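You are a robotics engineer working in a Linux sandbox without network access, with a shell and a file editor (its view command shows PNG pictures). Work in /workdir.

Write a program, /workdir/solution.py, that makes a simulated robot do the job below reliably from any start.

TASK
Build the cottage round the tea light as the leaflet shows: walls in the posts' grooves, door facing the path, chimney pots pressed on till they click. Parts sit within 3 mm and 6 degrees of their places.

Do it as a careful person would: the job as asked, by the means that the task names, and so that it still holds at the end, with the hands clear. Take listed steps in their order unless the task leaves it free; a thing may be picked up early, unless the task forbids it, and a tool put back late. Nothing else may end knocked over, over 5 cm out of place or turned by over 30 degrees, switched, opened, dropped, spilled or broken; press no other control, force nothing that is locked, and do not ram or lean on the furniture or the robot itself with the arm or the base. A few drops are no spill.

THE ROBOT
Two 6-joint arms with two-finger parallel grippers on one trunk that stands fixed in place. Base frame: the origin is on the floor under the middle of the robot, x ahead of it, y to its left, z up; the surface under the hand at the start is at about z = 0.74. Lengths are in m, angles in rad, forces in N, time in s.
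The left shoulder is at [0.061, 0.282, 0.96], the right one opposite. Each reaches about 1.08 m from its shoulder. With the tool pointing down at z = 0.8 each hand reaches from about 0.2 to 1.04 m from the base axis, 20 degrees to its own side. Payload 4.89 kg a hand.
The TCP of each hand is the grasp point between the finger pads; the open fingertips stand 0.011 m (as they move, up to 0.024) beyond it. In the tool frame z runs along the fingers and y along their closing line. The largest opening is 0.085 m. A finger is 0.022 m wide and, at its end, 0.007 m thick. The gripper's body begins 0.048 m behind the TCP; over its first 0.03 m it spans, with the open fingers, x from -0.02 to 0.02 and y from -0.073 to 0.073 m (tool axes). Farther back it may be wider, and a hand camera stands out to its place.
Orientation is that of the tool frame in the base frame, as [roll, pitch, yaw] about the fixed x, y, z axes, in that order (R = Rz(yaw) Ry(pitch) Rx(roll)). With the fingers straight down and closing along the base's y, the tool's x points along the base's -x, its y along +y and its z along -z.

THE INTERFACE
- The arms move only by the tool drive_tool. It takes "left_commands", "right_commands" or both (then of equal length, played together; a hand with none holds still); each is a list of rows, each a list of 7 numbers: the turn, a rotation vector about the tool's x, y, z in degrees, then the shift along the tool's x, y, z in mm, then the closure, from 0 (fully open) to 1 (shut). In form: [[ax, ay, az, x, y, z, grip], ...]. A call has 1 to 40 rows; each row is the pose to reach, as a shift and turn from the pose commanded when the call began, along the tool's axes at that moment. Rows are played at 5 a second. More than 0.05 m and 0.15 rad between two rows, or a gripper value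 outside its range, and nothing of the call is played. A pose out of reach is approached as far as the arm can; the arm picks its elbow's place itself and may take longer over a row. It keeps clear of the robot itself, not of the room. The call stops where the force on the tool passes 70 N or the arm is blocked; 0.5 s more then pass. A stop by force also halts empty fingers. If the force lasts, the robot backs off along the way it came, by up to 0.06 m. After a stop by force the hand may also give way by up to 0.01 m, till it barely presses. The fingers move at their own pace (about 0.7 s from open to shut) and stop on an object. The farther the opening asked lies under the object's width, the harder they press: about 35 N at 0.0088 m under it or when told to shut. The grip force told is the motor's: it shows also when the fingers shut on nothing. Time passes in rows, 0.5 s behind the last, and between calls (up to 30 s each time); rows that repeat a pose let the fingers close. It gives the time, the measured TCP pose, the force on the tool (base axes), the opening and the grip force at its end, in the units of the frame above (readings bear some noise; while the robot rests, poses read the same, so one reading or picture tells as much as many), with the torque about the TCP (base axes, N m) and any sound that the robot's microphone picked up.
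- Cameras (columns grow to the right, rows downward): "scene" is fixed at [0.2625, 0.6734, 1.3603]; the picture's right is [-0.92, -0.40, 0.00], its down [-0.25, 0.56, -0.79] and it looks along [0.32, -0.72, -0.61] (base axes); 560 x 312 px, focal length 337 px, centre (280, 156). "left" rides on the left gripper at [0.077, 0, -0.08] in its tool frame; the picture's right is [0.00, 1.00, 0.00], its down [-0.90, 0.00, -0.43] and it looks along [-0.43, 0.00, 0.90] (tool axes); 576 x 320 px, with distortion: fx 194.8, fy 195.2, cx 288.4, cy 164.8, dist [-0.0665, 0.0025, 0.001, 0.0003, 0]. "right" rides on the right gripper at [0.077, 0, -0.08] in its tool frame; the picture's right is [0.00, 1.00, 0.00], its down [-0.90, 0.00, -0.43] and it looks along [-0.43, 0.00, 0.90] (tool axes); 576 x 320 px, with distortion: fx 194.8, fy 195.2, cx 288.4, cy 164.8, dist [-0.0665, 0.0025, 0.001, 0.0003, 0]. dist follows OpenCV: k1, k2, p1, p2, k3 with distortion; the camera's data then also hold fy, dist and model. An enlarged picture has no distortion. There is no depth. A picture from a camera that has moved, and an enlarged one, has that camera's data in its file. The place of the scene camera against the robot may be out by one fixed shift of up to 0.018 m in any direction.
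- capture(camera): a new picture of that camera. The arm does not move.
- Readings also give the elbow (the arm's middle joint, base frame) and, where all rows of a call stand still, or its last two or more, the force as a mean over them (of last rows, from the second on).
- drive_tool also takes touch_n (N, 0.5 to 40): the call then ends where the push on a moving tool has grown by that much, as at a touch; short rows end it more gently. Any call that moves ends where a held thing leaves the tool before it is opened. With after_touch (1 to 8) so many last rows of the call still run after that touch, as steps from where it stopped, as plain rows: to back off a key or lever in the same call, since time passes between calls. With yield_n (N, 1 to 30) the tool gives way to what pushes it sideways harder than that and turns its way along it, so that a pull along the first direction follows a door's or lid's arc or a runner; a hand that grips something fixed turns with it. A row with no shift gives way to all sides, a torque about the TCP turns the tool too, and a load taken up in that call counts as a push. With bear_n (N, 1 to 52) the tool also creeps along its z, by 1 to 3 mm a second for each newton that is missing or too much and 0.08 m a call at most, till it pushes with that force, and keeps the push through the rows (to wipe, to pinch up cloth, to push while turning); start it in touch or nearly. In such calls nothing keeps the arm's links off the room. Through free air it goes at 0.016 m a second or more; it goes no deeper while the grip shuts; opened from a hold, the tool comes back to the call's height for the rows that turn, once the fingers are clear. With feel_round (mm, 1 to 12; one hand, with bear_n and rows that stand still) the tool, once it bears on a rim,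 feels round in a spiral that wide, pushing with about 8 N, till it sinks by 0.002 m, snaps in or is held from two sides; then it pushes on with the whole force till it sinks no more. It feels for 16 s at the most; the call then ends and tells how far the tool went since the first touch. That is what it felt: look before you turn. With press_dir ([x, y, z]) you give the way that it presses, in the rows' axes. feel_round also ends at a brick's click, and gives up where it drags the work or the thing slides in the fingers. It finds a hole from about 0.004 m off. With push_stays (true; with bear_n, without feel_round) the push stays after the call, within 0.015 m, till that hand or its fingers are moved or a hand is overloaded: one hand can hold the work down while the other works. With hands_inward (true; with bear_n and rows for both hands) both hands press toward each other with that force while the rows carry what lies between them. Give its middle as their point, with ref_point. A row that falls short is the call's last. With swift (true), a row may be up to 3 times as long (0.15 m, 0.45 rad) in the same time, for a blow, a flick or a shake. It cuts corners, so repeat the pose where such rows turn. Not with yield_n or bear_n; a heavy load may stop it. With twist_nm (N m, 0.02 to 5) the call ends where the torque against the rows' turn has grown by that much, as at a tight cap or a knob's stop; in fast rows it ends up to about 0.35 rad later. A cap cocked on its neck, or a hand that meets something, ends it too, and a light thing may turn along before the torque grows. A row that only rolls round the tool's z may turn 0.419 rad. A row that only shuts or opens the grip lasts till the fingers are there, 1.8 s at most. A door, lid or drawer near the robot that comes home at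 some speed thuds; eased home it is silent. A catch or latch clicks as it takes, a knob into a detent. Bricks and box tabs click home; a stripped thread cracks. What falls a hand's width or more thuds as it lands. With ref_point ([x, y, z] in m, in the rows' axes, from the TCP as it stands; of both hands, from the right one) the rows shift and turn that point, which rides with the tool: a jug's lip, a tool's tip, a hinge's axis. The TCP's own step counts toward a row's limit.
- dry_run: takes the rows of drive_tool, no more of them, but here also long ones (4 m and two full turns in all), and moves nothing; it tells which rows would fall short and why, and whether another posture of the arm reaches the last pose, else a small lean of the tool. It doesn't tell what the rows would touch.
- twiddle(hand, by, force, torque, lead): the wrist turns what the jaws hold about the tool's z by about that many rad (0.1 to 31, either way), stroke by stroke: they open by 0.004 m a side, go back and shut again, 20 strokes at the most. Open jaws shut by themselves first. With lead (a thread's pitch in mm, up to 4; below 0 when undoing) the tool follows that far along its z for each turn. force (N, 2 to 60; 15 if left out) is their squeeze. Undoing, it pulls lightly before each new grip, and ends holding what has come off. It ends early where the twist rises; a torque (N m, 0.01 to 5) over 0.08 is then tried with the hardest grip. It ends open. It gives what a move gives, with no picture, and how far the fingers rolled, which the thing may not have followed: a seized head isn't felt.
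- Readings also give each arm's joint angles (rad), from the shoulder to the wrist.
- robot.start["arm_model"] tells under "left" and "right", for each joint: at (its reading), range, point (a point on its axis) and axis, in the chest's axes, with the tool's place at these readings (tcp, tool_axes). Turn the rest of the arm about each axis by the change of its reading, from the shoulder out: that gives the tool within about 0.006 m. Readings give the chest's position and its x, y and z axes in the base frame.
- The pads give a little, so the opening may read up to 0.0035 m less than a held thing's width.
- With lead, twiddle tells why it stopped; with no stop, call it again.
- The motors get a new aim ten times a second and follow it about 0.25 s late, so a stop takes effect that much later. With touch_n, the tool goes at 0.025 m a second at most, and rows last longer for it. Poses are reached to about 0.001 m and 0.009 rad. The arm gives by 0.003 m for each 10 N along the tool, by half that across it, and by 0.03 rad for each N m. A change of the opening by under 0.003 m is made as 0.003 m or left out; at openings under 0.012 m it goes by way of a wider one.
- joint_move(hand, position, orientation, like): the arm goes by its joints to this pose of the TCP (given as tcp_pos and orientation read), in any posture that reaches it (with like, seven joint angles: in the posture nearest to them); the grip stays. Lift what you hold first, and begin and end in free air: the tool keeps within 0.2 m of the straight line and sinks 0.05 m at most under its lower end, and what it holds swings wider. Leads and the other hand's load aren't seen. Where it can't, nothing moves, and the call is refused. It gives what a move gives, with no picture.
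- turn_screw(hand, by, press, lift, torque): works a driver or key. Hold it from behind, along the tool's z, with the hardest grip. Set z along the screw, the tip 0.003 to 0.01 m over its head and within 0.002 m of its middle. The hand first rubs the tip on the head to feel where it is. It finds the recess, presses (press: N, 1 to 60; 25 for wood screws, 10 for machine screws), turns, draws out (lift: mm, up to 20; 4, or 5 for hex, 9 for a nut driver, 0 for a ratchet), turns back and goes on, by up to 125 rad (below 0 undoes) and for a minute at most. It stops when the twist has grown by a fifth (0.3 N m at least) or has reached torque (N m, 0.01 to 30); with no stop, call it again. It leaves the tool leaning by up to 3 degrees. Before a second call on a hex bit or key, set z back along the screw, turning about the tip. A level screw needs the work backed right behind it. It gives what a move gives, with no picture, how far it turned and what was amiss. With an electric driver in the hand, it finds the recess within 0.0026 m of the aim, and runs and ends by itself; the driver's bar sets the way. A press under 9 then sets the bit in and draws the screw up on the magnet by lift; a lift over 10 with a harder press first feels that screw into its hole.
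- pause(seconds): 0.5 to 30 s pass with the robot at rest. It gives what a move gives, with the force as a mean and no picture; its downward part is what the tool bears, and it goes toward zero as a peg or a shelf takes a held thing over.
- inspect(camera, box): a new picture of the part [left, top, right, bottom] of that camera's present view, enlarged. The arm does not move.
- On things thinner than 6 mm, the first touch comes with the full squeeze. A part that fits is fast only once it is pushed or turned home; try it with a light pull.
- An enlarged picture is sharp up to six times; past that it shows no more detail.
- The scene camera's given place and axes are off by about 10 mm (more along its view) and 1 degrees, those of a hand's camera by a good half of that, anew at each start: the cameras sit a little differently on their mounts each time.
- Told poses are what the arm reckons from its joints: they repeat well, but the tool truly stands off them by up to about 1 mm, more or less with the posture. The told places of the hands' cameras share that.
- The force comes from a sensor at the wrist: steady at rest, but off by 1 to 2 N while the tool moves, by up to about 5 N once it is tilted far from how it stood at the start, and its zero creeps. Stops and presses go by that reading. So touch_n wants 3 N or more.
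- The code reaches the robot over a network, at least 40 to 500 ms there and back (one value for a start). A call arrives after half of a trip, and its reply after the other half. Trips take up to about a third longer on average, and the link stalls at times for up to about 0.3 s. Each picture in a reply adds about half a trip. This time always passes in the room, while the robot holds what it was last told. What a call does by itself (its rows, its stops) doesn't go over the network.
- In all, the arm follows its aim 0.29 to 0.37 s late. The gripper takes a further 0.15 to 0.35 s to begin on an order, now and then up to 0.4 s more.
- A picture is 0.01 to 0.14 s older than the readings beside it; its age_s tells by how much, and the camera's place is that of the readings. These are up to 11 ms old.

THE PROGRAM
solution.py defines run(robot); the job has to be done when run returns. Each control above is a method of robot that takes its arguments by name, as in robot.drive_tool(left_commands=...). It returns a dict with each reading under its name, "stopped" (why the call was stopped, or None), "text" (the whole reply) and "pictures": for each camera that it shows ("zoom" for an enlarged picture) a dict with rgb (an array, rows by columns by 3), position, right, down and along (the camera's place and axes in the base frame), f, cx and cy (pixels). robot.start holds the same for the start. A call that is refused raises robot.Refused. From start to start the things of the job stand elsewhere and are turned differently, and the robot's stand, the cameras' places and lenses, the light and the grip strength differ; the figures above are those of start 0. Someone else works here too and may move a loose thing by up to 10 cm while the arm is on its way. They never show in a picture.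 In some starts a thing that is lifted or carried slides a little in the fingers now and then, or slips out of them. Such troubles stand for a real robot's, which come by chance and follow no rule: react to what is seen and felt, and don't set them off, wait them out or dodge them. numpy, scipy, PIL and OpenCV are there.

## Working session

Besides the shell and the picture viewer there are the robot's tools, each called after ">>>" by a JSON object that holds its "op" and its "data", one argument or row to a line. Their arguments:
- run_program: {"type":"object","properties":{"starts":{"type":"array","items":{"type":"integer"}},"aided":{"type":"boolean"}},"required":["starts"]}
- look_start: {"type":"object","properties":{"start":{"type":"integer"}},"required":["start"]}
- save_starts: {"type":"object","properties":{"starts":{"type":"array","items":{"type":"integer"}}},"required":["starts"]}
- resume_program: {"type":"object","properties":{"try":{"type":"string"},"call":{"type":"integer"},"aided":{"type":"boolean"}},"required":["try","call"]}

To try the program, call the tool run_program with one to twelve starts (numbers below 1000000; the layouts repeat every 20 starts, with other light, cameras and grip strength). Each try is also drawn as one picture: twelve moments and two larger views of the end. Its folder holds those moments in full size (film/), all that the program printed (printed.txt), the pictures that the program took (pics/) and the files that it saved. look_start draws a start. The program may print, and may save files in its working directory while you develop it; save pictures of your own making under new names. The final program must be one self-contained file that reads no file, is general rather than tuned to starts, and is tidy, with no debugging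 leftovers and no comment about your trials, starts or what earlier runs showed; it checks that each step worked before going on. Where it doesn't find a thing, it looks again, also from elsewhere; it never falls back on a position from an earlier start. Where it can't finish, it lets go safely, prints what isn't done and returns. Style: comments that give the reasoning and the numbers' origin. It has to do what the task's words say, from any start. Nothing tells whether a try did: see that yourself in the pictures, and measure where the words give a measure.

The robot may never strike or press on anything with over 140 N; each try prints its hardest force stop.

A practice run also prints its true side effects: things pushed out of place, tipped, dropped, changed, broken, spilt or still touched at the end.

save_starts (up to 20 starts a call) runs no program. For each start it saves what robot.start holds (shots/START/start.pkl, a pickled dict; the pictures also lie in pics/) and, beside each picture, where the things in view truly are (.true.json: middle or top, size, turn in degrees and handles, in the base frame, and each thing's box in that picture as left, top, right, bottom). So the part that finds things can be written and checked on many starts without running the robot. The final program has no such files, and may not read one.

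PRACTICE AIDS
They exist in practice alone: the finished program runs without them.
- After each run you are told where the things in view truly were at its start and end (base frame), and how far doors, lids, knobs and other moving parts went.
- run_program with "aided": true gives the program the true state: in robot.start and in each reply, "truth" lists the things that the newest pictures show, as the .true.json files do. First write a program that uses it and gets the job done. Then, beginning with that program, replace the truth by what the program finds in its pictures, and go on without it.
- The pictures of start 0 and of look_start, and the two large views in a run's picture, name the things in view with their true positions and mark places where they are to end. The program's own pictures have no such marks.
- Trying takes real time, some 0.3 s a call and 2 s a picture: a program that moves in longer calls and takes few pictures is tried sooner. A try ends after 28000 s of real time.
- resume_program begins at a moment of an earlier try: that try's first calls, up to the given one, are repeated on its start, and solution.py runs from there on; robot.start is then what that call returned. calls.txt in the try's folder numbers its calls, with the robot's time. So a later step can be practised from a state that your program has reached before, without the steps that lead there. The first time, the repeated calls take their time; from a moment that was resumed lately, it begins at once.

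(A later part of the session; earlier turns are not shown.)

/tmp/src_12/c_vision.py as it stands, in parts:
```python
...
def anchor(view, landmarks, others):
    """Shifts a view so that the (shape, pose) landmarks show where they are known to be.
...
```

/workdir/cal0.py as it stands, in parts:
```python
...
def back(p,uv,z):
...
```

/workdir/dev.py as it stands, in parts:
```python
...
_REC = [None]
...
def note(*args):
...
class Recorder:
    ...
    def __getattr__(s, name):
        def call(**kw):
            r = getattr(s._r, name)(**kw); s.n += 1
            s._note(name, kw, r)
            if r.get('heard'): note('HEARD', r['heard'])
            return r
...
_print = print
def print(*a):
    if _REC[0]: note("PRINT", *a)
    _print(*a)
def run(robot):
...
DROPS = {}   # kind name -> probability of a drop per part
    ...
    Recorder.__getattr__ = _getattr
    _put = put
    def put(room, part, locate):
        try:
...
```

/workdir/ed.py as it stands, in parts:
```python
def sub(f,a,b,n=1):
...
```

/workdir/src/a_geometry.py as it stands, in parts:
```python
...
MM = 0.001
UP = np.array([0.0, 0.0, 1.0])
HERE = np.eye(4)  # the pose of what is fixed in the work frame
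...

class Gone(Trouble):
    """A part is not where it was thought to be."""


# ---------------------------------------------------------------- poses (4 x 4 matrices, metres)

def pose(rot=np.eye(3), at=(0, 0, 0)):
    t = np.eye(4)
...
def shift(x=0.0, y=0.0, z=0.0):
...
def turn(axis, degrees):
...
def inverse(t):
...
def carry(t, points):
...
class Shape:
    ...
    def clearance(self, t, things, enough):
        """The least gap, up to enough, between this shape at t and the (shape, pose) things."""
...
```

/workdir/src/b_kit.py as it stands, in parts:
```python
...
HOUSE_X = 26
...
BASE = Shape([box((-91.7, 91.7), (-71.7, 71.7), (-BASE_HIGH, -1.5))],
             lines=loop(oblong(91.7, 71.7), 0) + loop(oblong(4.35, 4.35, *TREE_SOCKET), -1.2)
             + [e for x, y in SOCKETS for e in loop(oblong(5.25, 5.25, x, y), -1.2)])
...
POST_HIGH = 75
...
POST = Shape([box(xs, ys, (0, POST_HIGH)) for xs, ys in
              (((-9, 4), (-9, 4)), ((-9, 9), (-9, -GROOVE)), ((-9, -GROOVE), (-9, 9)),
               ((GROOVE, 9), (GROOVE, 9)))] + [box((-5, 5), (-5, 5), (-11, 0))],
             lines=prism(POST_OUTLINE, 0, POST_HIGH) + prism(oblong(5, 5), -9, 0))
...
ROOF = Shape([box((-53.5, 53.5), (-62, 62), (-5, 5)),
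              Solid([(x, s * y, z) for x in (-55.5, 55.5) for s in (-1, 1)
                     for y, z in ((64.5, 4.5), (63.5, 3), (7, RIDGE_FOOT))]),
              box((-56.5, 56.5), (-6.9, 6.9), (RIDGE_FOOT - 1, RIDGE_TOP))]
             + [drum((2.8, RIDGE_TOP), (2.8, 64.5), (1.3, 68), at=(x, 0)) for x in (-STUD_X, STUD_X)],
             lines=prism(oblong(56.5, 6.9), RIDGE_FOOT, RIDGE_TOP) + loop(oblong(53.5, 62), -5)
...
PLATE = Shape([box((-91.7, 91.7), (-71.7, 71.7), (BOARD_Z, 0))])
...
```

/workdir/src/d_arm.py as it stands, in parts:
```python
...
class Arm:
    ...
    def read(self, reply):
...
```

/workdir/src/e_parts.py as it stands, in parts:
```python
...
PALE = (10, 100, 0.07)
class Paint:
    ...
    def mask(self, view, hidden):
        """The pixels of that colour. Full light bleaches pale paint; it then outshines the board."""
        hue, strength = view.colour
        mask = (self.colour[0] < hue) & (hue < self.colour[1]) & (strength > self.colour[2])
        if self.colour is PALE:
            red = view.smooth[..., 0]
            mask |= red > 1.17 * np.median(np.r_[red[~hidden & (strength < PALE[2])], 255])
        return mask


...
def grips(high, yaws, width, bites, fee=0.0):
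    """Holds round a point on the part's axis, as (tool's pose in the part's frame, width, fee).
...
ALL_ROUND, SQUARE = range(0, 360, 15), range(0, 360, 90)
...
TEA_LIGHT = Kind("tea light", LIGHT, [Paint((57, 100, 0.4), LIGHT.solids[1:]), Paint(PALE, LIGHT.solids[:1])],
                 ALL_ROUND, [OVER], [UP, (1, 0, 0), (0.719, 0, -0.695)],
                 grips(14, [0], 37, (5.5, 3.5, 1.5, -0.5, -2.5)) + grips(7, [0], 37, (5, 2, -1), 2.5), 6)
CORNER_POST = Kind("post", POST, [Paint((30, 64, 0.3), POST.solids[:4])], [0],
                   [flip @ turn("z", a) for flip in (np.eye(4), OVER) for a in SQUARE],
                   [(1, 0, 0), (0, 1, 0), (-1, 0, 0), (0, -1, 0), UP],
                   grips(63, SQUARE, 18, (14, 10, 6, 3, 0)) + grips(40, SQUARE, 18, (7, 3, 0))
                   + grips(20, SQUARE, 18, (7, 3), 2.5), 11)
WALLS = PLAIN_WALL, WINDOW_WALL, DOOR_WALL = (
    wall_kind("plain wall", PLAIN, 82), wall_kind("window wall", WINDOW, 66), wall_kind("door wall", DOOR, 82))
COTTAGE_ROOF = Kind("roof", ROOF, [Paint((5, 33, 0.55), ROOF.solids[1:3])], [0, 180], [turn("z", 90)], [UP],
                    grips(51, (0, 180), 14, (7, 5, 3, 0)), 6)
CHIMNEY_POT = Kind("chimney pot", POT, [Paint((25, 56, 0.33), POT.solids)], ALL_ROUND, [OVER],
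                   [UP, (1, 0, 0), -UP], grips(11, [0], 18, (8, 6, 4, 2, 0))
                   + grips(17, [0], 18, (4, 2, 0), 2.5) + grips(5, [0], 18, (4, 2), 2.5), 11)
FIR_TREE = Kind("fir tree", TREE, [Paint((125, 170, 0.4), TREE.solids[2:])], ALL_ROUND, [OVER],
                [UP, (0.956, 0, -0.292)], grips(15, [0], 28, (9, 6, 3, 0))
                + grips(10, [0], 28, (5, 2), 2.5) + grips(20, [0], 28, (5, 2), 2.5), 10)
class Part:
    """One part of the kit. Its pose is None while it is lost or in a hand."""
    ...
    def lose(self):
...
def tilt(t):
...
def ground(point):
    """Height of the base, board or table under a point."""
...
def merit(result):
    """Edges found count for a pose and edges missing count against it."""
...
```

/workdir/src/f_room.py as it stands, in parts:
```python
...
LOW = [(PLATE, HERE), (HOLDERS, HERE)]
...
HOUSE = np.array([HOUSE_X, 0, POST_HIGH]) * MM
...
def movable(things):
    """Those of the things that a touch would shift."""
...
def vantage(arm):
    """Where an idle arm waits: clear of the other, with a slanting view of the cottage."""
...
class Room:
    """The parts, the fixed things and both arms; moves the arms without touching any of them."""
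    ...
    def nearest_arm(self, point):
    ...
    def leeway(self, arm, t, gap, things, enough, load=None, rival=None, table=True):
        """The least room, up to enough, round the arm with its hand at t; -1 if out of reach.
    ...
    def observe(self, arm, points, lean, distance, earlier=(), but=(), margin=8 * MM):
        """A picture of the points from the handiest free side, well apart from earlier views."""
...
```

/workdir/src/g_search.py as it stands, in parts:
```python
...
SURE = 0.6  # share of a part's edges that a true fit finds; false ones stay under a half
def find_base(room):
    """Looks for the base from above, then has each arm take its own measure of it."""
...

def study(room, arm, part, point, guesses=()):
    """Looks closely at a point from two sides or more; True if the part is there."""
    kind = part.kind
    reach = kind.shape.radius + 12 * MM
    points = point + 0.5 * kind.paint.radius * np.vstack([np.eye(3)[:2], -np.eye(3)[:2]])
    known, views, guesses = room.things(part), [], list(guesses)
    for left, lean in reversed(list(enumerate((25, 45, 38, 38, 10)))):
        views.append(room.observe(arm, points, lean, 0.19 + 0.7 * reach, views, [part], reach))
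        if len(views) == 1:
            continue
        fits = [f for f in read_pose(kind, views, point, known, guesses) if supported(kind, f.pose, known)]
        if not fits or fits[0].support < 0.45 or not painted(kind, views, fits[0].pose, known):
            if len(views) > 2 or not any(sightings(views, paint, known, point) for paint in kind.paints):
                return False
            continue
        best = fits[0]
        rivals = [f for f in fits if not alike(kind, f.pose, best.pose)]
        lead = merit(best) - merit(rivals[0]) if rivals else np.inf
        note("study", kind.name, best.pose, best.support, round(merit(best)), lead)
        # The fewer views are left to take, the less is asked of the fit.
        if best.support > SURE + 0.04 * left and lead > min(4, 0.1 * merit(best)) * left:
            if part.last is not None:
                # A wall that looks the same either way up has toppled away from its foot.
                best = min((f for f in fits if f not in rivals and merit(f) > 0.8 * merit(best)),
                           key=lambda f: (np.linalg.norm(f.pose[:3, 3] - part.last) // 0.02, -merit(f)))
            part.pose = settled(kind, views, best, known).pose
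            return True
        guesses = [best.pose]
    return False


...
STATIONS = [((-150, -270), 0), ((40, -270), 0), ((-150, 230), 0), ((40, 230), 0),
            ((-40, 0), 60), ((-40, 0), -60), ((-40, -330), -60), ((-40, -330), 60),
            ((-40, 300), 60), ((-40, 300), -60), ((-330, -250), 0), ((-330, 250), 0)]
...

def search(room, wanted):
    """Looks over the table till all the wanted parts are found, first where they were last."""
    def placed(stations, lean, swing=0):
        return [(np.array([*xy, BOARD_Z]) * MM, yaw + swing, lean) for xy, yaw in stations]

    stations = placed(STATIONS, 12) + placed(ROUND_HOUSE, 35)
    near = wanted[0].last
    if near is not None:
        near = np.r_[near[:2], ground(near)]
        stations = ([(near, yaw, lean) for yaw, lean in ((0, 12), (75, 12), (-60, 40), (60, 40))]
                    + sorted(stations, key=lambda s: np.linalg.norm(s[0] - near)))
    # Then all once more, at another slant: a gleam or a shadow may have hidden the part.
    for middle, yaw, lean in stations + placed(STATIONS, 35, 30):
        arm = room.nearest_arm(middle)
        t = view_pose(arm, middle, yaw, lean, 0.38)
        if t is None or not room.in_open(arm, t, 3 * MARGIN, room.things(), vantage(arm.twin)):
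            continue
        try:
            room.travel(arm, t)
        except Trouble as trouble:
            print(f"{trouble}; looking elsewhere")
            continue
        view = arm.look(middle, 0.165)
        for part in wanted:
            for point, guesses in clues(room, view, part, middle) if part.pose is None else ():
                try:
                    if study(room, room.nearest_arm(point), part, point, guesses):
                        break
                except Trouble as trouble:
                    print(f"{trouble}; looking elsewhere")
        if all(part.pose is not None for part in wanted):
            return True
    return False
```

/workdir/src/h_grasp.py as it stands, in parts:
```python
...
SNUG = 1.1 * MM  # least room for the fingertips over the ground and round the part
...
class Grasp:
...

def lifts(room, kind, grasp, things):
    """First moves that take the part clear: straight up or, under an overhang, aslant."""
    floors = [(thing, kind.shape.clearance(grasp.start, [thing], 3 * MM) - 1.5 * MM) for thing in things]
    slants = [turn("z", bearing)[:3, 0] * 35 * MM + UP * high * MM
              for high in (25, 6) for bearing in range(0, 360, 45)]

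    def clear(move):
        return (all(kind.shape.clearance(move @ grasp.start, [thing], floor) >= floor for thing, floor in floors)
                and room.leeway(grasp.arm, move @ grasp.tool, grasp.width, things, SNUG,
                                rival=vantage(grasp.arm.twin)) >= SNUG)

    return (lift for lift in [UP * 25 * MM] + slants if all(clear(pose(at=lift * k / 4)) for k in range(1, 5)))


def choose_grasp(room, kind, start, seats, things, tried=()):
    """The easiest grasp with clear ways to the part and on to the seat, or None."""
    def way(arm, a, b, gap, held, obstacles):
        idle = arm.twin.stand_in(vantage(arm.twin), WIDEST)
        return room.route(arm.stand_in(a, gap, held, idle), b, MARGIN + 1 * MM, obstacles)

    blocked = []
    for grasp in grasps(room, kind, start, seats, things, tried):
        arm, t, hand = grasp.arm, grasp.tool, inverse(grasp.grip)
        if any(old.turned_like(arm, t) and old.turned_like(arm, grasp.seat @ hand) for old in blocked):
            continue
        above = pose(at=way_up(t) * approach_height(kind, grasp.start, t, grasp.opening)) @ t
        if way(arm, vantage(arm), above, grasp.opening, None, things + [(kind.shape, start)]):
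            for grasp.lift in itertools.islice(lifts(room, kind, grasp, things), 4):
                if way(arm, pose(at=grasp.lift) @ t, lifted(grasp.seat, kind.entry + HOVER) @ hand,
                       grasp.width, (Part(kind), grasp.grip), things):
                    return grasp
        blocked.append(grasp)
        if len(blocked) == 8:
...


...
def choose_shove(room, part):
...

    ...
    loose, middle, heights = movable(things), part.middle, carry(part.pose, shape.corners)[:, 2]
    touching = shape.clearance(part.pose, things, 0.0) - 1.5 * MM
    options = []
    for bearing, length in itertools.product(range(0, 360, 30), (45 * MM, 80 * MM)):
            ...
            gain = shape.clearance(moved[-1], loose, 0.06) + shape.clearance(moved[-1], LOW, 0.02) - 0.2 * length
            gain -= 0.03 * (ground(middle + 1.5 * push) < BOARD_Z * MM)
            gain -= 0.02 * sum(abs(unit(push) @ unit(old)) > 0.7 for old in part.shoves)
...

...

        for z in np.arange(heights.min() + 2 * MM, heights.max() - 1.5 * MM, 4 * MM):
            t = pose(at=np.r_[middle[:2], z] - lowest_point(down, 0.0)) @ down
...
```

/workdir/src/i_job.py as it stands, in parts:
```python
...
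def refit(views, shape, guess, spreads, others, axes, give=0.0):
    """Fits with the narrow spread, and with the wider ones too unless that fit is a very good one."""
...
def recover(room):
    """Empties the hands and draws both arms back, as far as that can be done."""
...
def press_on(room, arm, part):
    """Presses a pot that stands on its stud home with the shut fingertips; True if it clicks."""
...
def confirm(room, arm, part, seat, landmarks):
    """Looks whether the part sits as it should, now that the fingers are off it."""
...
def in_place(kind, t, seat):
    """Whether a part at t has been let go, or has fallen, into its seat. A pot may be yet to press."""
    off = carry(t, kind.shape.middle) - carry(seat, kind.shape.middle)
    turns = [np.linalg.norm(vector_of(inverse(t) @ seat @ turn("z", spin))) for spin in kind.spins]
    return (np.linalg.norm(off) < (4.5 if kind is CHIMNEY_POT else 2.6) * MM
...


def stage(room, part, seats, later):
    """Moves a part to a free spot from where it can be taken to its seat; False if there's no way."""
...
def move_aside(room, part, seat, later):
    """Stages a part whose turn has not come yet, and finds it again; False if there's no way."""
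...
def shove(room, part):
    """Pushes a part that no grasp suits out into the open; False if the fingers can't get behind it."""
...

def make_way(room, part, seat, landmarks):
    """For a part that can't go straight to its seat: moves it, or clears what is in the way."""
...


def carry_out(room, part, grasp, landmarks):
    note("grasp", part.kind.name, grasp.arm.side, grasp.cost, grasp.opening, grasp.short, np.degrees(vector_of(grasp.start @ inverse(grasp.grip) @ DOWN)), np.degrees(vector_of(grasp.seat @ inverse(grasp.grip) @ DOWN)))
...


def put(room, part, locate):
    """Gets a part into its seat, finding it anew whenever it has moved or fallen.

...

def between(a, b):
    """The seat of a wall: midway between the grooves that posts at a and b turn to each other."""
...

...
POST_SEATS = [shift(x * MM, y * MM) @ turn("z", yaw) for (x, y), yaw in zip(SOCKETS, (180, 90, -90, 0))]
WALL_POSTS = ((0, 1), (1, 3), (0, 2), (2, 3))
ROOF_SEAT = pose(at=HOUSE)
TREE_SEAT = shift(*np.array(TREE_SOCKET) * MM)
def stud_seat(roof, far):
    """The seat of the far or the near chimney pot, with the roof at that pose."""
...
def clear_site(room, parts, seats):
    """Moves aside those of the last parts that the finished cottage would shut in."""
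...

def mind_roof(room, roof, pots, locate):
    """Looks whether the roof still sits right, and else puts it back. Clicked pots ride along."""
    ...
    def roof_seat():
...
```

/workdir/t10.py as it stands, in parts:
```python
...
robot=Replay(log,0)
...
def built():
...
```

View /tmp/m.png

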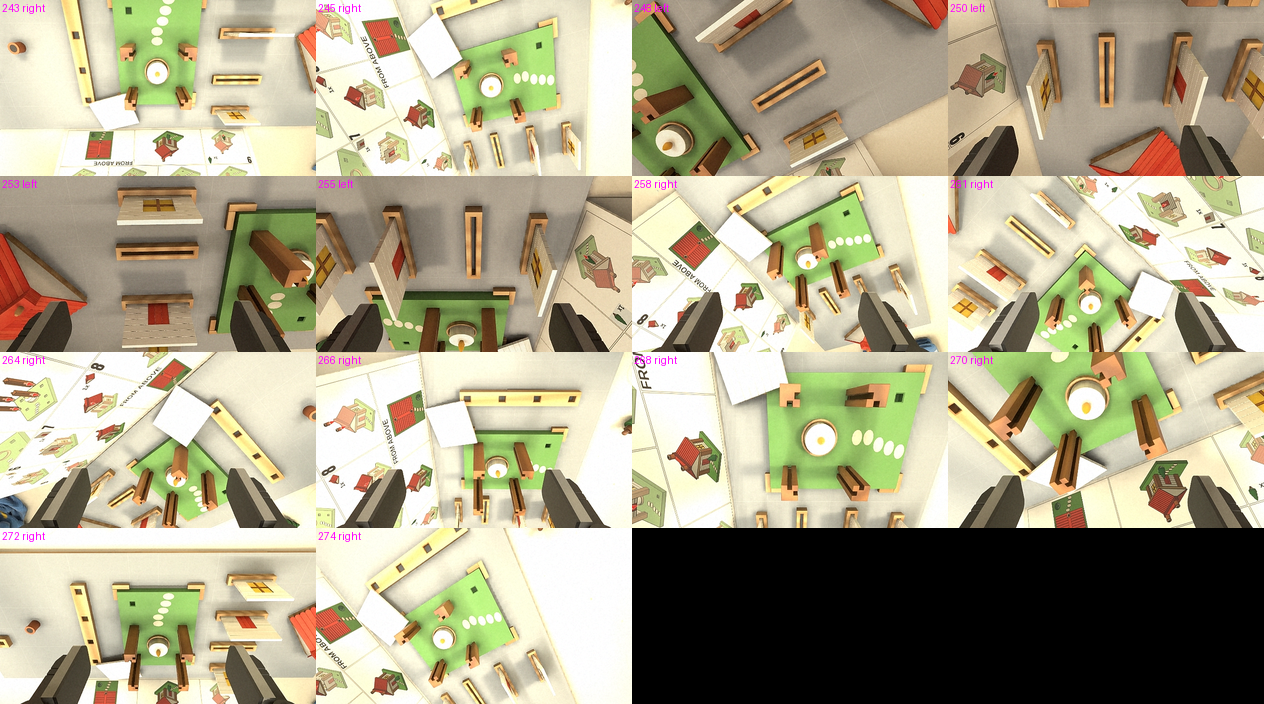

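```bash
cd /workdir && grep -h "\] post <" runs/016_start*/notes.txt | grep -v "\[\-\?[0-9]*, " | awk '{print $NF}' | sort -n | awk '{a[NR]=$1} END{print NR, a[1], a[2], a[3], a[5], a[int(NR/20)], a[int(NR/2)]}'
cat > /tmp/e8.py <<'EOF'
from ed import sub
sub('a','''class Gone(Trouble):
    """A part is not where it was thought to be."""
''','''class Gone(Trouble):
    """A part is not where it was thought to be."""


class Stuck(Exception):
    """Trying again has not helped; the job can't go on."""
''')
sub('e','''            mask |= red > 1.17 * np.median(np.r_[red[~hidden & (strength < PALE[2])], 255])
''','''            board = np.median(np.r_[red[~hidden & (strength < PALE[2])], 255])
            mask |= red > min(1.17 * board, max(board + 6, 250))
''')
sub('e','''grips(40, SQUARE, 18, (7, 3, 0))
''','''grips(40, SQUARE, 18, (7, 3, 0, -4.5))
''')
sub('e','grips(63, SQUARE, 18, (14, 10, 6, 3, 0))','grips(63, SQUARE, 18, (14, 10, 6, 3, 0, -4.5))')
sub('e','grips(20, SQUARE, 18, (7, 3), 2.5)','grips(20, SQUARE, 18, (7, 3, -4.5), 2.5)')

sub('g','''def study(''','''def sunk(kind, t, known):
    """Whether a part would lie inside the base or another part. Only an upright one fits into them."""
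    return tilt(t) > 15 and kind.shape.clearance(t, movable(known) + [(PLATE, HERE)], 0.0) < -3 * MM


def study(''')
sub('g','''        if not fits or fits[0].support < 0.45 or''','''        # Where its ends are hidden, a part fits turned the wrong way as well as the right one.
        fits = [f for f in fits if f.support > SURE and not sunk(kind, f.pose, known)] or fits
        if not fits or fits[0].support < 0.45 or''')
sub('g','''                # A wall that looks the same either way up has toppled away from its foot.
                best = min((f for f in fits if f not in rivals and merit(f) > 0.8 * merit(best)),
                           key=lambda f: (np.linalg.norm(f.pose[:3, 3] - part.last) // 0.02, -merit(f)))
''','''                # A wall that looks the same either way up stands on its foot or has toppled from it.
                best = min((f for f in fits if f not in rivals and merit(f) > 0.7 * merit(best)),
                           key=lambda f: (tilt(f.pose) > 135, np.linalg.norm(f.pose[:3, 3] - part.last) // 0.02))
''')
sub('g','''    # Then all once more, at another slant: a gleam or a shadow may have hidden the part.
    for middle, yaw, lean in stations + placed(STATIONS, 35, 30):
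        arm = room.nearest_arm(middle)
''','''    # Then all once more, at another slant: a gleam or a shadow may have hidden the part.
    for middle, yaw, lean in stations + placed(STATIONS, 35, 30):
        arm = room.nearest_arm(middle)
        if lean > 30 and abs(middle[1]) < BOTH_ARMS:
            arm = arm.twin  # what one camera bleaches, the other may show
''')
sub('g','''                    if study(room, room.nearest_arm(point), part, point, guesses):
''','''                    closer = arm if lean > 30 and abs(point[1]) < BOTH_ARMS else room.nearest_arm(point)
                    if study(room, closer, part, point, guesses):
''')
sub('g','''

def search(room, wanted):''','''BOTH_ARMS = 0.17  # this far to either side of the base, each camera can look closely


def search(room, wanted):''')

s=open('/workdir/src/h_grasp.py').read()
a=s.index('def lifts('); b=s.index('def choose_grasp(')
s=s[:a]+'''def slides(shape, t, move, things):
    """Whether a part at t can go straight by the vector move, and not run into any of the things."""
    steps = [pose(at=move * k) @ t for k in np.linspace(1, 0, int(np.linalg.norm(move) / (5 * MM)), False)]
    for thing in things:
        floor = shape.clearance(t, [thing], 2 * MM) - 1.5 * MM  # what it touches, it may scrape along
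        if any(shape.clearance(step, [thing], floor) < floor for step in steps):
            return False
    return True


def lifts(room, kind, grasp, things):
    """First moves that take the part clear: straight up or, under an overhang, aslant."""
    slants = [turn("z", bearing)[:3, 0] * 35 * MM + UP * high * MM
              for high in (25, 6) for bearing in range(0, 360, 45)]
    for lift in [UP * 25 * MM] + slants:
        if slides(kind.shape, grasp.start, lift, things) and all(
                room.leeway(grasp.arm, pose(at=lift * k) @ grasp.tool, grasp.width, things, SNUG,
                            rival=vantage(grasp.arm.twin)) >= SNUG for k in (0.33, 0.67, 1)):
            yield lift


'''+s[b:]
a=s.index('    touching = shape.clearance(part.pose, things, 0.0) - 1.5 * MM\n'); b=s.index('            gain -= 0.03 * (ground(')
s=s[:a]+'''    axis = part.pose[:3, 2 if 45 < tilt(part.pose) < 135 else 0]
    options = []
    for slant, length in itertools.product(range(0, 360, 30), (45 * MM, 80 * MM)):
        bearing = slant + np.degrees(np.arctan2(axis[1], axis[0]))
        push = turn("z", bearing)[:3, 0] * length
        if slides(shape, part.pose, push, things):
            end = pose(at=push) @ part.pose
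            gain = shape.clearance(end, loose, 0.06) + shape.clearance(end, LOW, 0.02) - 0.2 * length
            gain -= 0.015 * (slant % 90 > 0)  # pushed aslant, a part swings round
'''+s[b:]
s=s.replace('np.arange(heights.min() + 2 * MM, heights.max() - 1.5 * MM, 4 * MM)','np.arange(heights.max() - 1.5 * MM, heights.min() + 1.2 * MM, -3 * MM)[::-1]')
open('/workdir/src/h_grasp.py','w').write(s)

s=open('/workdir/src/i_job.py').read()
s=s.replace('''    off = carry(t, kind.shape.middle) - carry(seat, kind.shape.middle)
''','''    off = carry(inverse(seat) @ t, kind.shape.middle) - kind.shape.middle
    if kind in WALLS:
        off[0] /= 3  # the grooves hide its ends, and leave it next to no play that way
''')
a=s.index('def make_way('); b=s.index('def carry_out(')
s=s[:a]+'''def regrip(room, part, seat, landmarks):
    """For a part that no one grasp takes to its seat: sets it down between; False if that fails too."""
    things = room.things(part)
    if part.kind is CORNER_POST:
        # The socket is square, so the post can wait in it with its grooves turned the wrong way.
        sockets = [seat @ turn("z", a) for a in SQUARE]
        grasp = choose_grasp(room, part.kind, part.pose, sockets, things, part.tried)
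        if grasp:
            carry_out(room, part, grasp, landmarks)
            return True
    return stage(room, part, [seat], things)


def make_room(room, part):
    """For a part that the hands can't get at: moves a neighbour away, or else pushes the part."""
    beside = [other for other in room.parts if other.kind.round and not other.seated and other is not part
              and other.pose is not None and np.linalg.norm(other.middle - part.middle) < 0.13]
    beside.sort(key=lambda other: np.linalg.norm(other.middle - part.middle))
    if not (any(move_aside(room, other, other.pose, room.things(other)) for other in beside[:2])
            or shove(room, part)):
        raise Gone(f"the {part.kind.name} lies where the hands can't take it")


'''+s[b:]
a=s.index('def put(room'); b=s.index('def between(')
s=s[:a]+'''def put(room, part, locate, can_wait=False):
    """Gets a part into its seat, finding it anew whenever it has moved or fallen.

    locate(part) gives the seat and the landmarks round it. With can_wait, a part that is not found
    or that the hands can't get at is left for later.
    """
    kind, clicks = part.kind, room.clicks
    for _ in range(10):
        if part.pose is None and not search(room, [part]):
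            if can_wait:
                return
            raise Stuck(f"the {kind.name} is nowhere to be seen")
        try:
            seat, landmarks = locate(part)
            if not in_place(kind, part.pose, seat):
                grasp = choose_grasp(room, kind, part.pose, [seat], room.things(part), part.tried)
                if not grasp:
                    if not regrip(room, part, seat, landmarks):
                        if can_wait:
                            return
                        make_room(room, part)
                    continue
                carry_out(room, part, grasp, landmarks)
            if kind is CHIMNEY_POT:
                arm = part.tried[-1].arm if part.tried else room.right
                if room.clicks == clicks and not press_on(room, arm, part):
                    raise Gone("the chimney pot has not clicked")
                confirm(room, arm, part, seat, landmarks)
            part.seated = True
            return
        except Trouble as trouble:
            print(f"{trouble}; trying again")
            recover(room)
            if isinstance(trouble, Gone):
                part.lose()
    raise Stuck(f"the {kind.name} could not be put in its place")


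def put_all(room, parts, locate):
    """Puts the parts of one step in turn. One that has fallen among the others waits till they are gone."""
    for can_wait in (True, False):
        for part in parts:
            if not part.seated:
                put(room, part, locate, can_wait)


# ---------------------------------------------------------------- the job

def post_at(room, seat):
    """The post that has been put in that socket, or None."""
    return next((part for part in room.parts if part.kind is CORNER_POST and part.seated
                 and np.linalg.norm(part.pose[:2, 3] - seat[:2, 3]) < 10 * MM), None)


def post_seat(room):
    """The first free socket. The far ones come first, so that no hand reaches over a near post."""
    return next(seat for seat in POST_SEATS if not post_at(room, seat)), [(BASE, HERE)]


def wall_seat(room, pair):
    """A wall's seat and landmarks. The posts have more play than the grooves, so they are measured."""
    posts, shown, views = [post_at(room, seat) for seat in POST_SEATS], np.zeros(4), []
    for post, seat in zip(posts, POST_SEATS):
        post.pose = seat
    tops = np.array([carry(seat, (0, 0, POST_HIGH * MM)) for seat in POST_SEATS])
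    for lean in (5, 15, 15):
        views.append(room.observe(room.left, tops, lean, 0.18, views, posts, 22 * MM))
        anchor(views[-1], [(POST, post.pose) for post in posts], room.things())
        fits = [refit(views[-1:], POST, seat, [(d, d, 0, 0, 0, 2) for d in (0.6, 1.2)], room.things(post), None)
                for post, seat in zip(posts, POST_SEATS)]
        for post, seen in zip(posts, fits):
            note("post", seen.pose, seen.support)
            post.pose = seen.pose if seen.support > SURE else post.pose
        shown = np.maximum(shown, [seen.support for seen in fits])
        if all(fits[i].support > SURE for i in pair) and shown.min() > 0.5:
            break
    if shown.min() < 0.5:
        for post in itertools.compress(posts, shown < 0.5):
            post.seated = False
            post.lose()
        put_all(room, posts, lambda post: post_seat(room))
        raise Gone("a post was not seen standing in its socket")
    return between(*[posts[i].pose for i in pair]), [(POST, posts[i].pose) for i in pair]


'''+s[b:]
a=s.index('def mind_roof(')
s=s[:a]+'''def roof_seat(room):
    return ROOF_SEAT, [(BASE, HERE)] + [(POST, post_at(room, seat).pose) for seat in POST_SEATS]


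def mind_roof(room, roof, pots):
    """Looks whether the roof still sits right, and else puts it back. Clicked pots ride along."""
    recover(room)
    try:
        confirm(room, room.right, roof, *roof_seat(room))
    except Gone as trouble:
        print(trouble)
        riders = [pot for pot in pots if pot.seated]
        for part in [roof] + riders:
            part.lose()
        roof.seated = False
        put(room, roof, lambda _: roof_seat(room))
        for pot in riders:
            pot.pose = stud_seat(roof.pose, pot.last[0] > HOUSE[0])


def build(room):
    find_base(room)
    light, roof, tree = Part(TEA_LIGHT), Part(COTTAGE_ROOF), Part(FIR_TREE)
    pots = [Part(CHIMNEY_POT), Part(CHIMNEY_POT)]
    posts = [part for part in reversed(room.parts) if part.kind is CORNER_POST]
    walls = [part for part in room.parts if part.kind in WALLS]
    room.parts += [roof, light, *pots, tree]
    search(room, [part for part in room.parts if part.pose is None])
    clear_site(room, [*pots, tree], [stud_seat(ROOF_SEAT, True), stud_seat(ROOF_SEAT, False), TREE_SEAT])

    def pot_seat(pot):
        if pot.tried:  # a try has failed, maybe close to the roof
            mind_roof(room, roof, pots)
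        return stud_seat(roof.pose, pot is pots[0]), [(ROOF, roof.pose)]

    put(room, light, lambda _: (shift(HOUSE_X * MM), [(BASE, HERE)]))
    put_all(room, posts, lambda _: post_seat(room))
    put_all(room, walls, lambda wall: wall_seat(room, WALL_POSTS[walls.index(wall)]))
    put(room, roof, lambda _: roof_seat(room))
    for pot in pots:
        put(room, pot, pot_seat)
    put(room, tree, lambda _: (TREE_SEAT, [(BASE, HERE)]))
    mind_roof(room, roof, pots)


def run(robot):
    room = Room(robot)
    try:
        build(room)
        print("The cottage is built.")
    except (Stuck, Trouble, robot.Refused) as trouble:
        left = ", ".join(part.kind.name for part in room.parts if not part.seated) or "all parts"
        print(f"Not finished: {trouble}. Not in place: {left}.")
    recover(room)
'''
s=s.replace('put_all(room, posts, lambda post: post_seat(room))','put_all(room, posts, lambda _: post_seat(room))')
open('/workdir/src/i_job.py','w').write(s)
d=open('/workdir/dev.py').read()
d=d[:d.index('    _put = put\n')]
d=d.replace("            r = getattr(s._r, name)(**kw); s.n += 1\n","            if s.n > 1100 or _time.process_time() > 900: raise RuntimeError('dev budget')\n            r = getattr(s._r, name)(**kw); s.n += 1\n")
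d=d.replace("    if _REC[0]: note(\"PRINT\", *a)\n    _print(*a)","    if _REC[0]: note(\"PRINT\", *a)\n    if 'trying again' not in a[0] or not DROPS: _print(*a)")
open('/workdir/dev.py','w').write(d)
EOF
python3 /tmp/e8.py; echo 'DROPS={}' > drops.cfg; ./build.sh dev; grep -n "make_way" src/*.py; timeout 200 python3 t10.py 0 2>&1 | cut -c1-200 | head -2
```

```text
176 0.59 0.61 0.63 0.63 0.64 0.81
2440 solution.py
grep: warning: stray \ before -
```

```bash
cd /workdir && grep -h "\] post <" runs/018_start42/notes.txt | awk '{print $NF}' | tr '\n' ' '; echo; grep -h "\] post <" runs/018_start4[01479]/notes.txt runs/018_start5[123]/notes.txt| awk '{print $NF}' | sort -n | head -12 | tr '\n' ' '
```

```text
0.90 0.92 0.85 0.92 0.76 0.81 0.75 0.70 0.79 0.83 0.74 0.71 0.40 0.51 0.73 0.69 0.58 0.39 0.90 0.87 0.26 0.27 0.78 0.77 0.46 0.52 0.73 0.72 0.29 0.48 0.89 0.88 0.55 0.44 0.78 0.78 0.45 0.58 0.79 0.83 0.29 0.48 0.89 0.88 0.61 0.48 0.67 0.90 0.40 0.44 0.75 0.71 0.30 0.33 0.90 0.86 0.53 0.58 0.79 0.83 0.39 0.52 0.77 0.64 0.30 0.48 0.89 0.89 0.58 0.48 0.78 0.85 0.52 0.45 0.76 0.70 0.42 0.33 0.82 0.80 
0.49 0.65 0.66 0.66 0.67 0.67 0.68 0.69 0.69 0.70 0.70 0.70 
```

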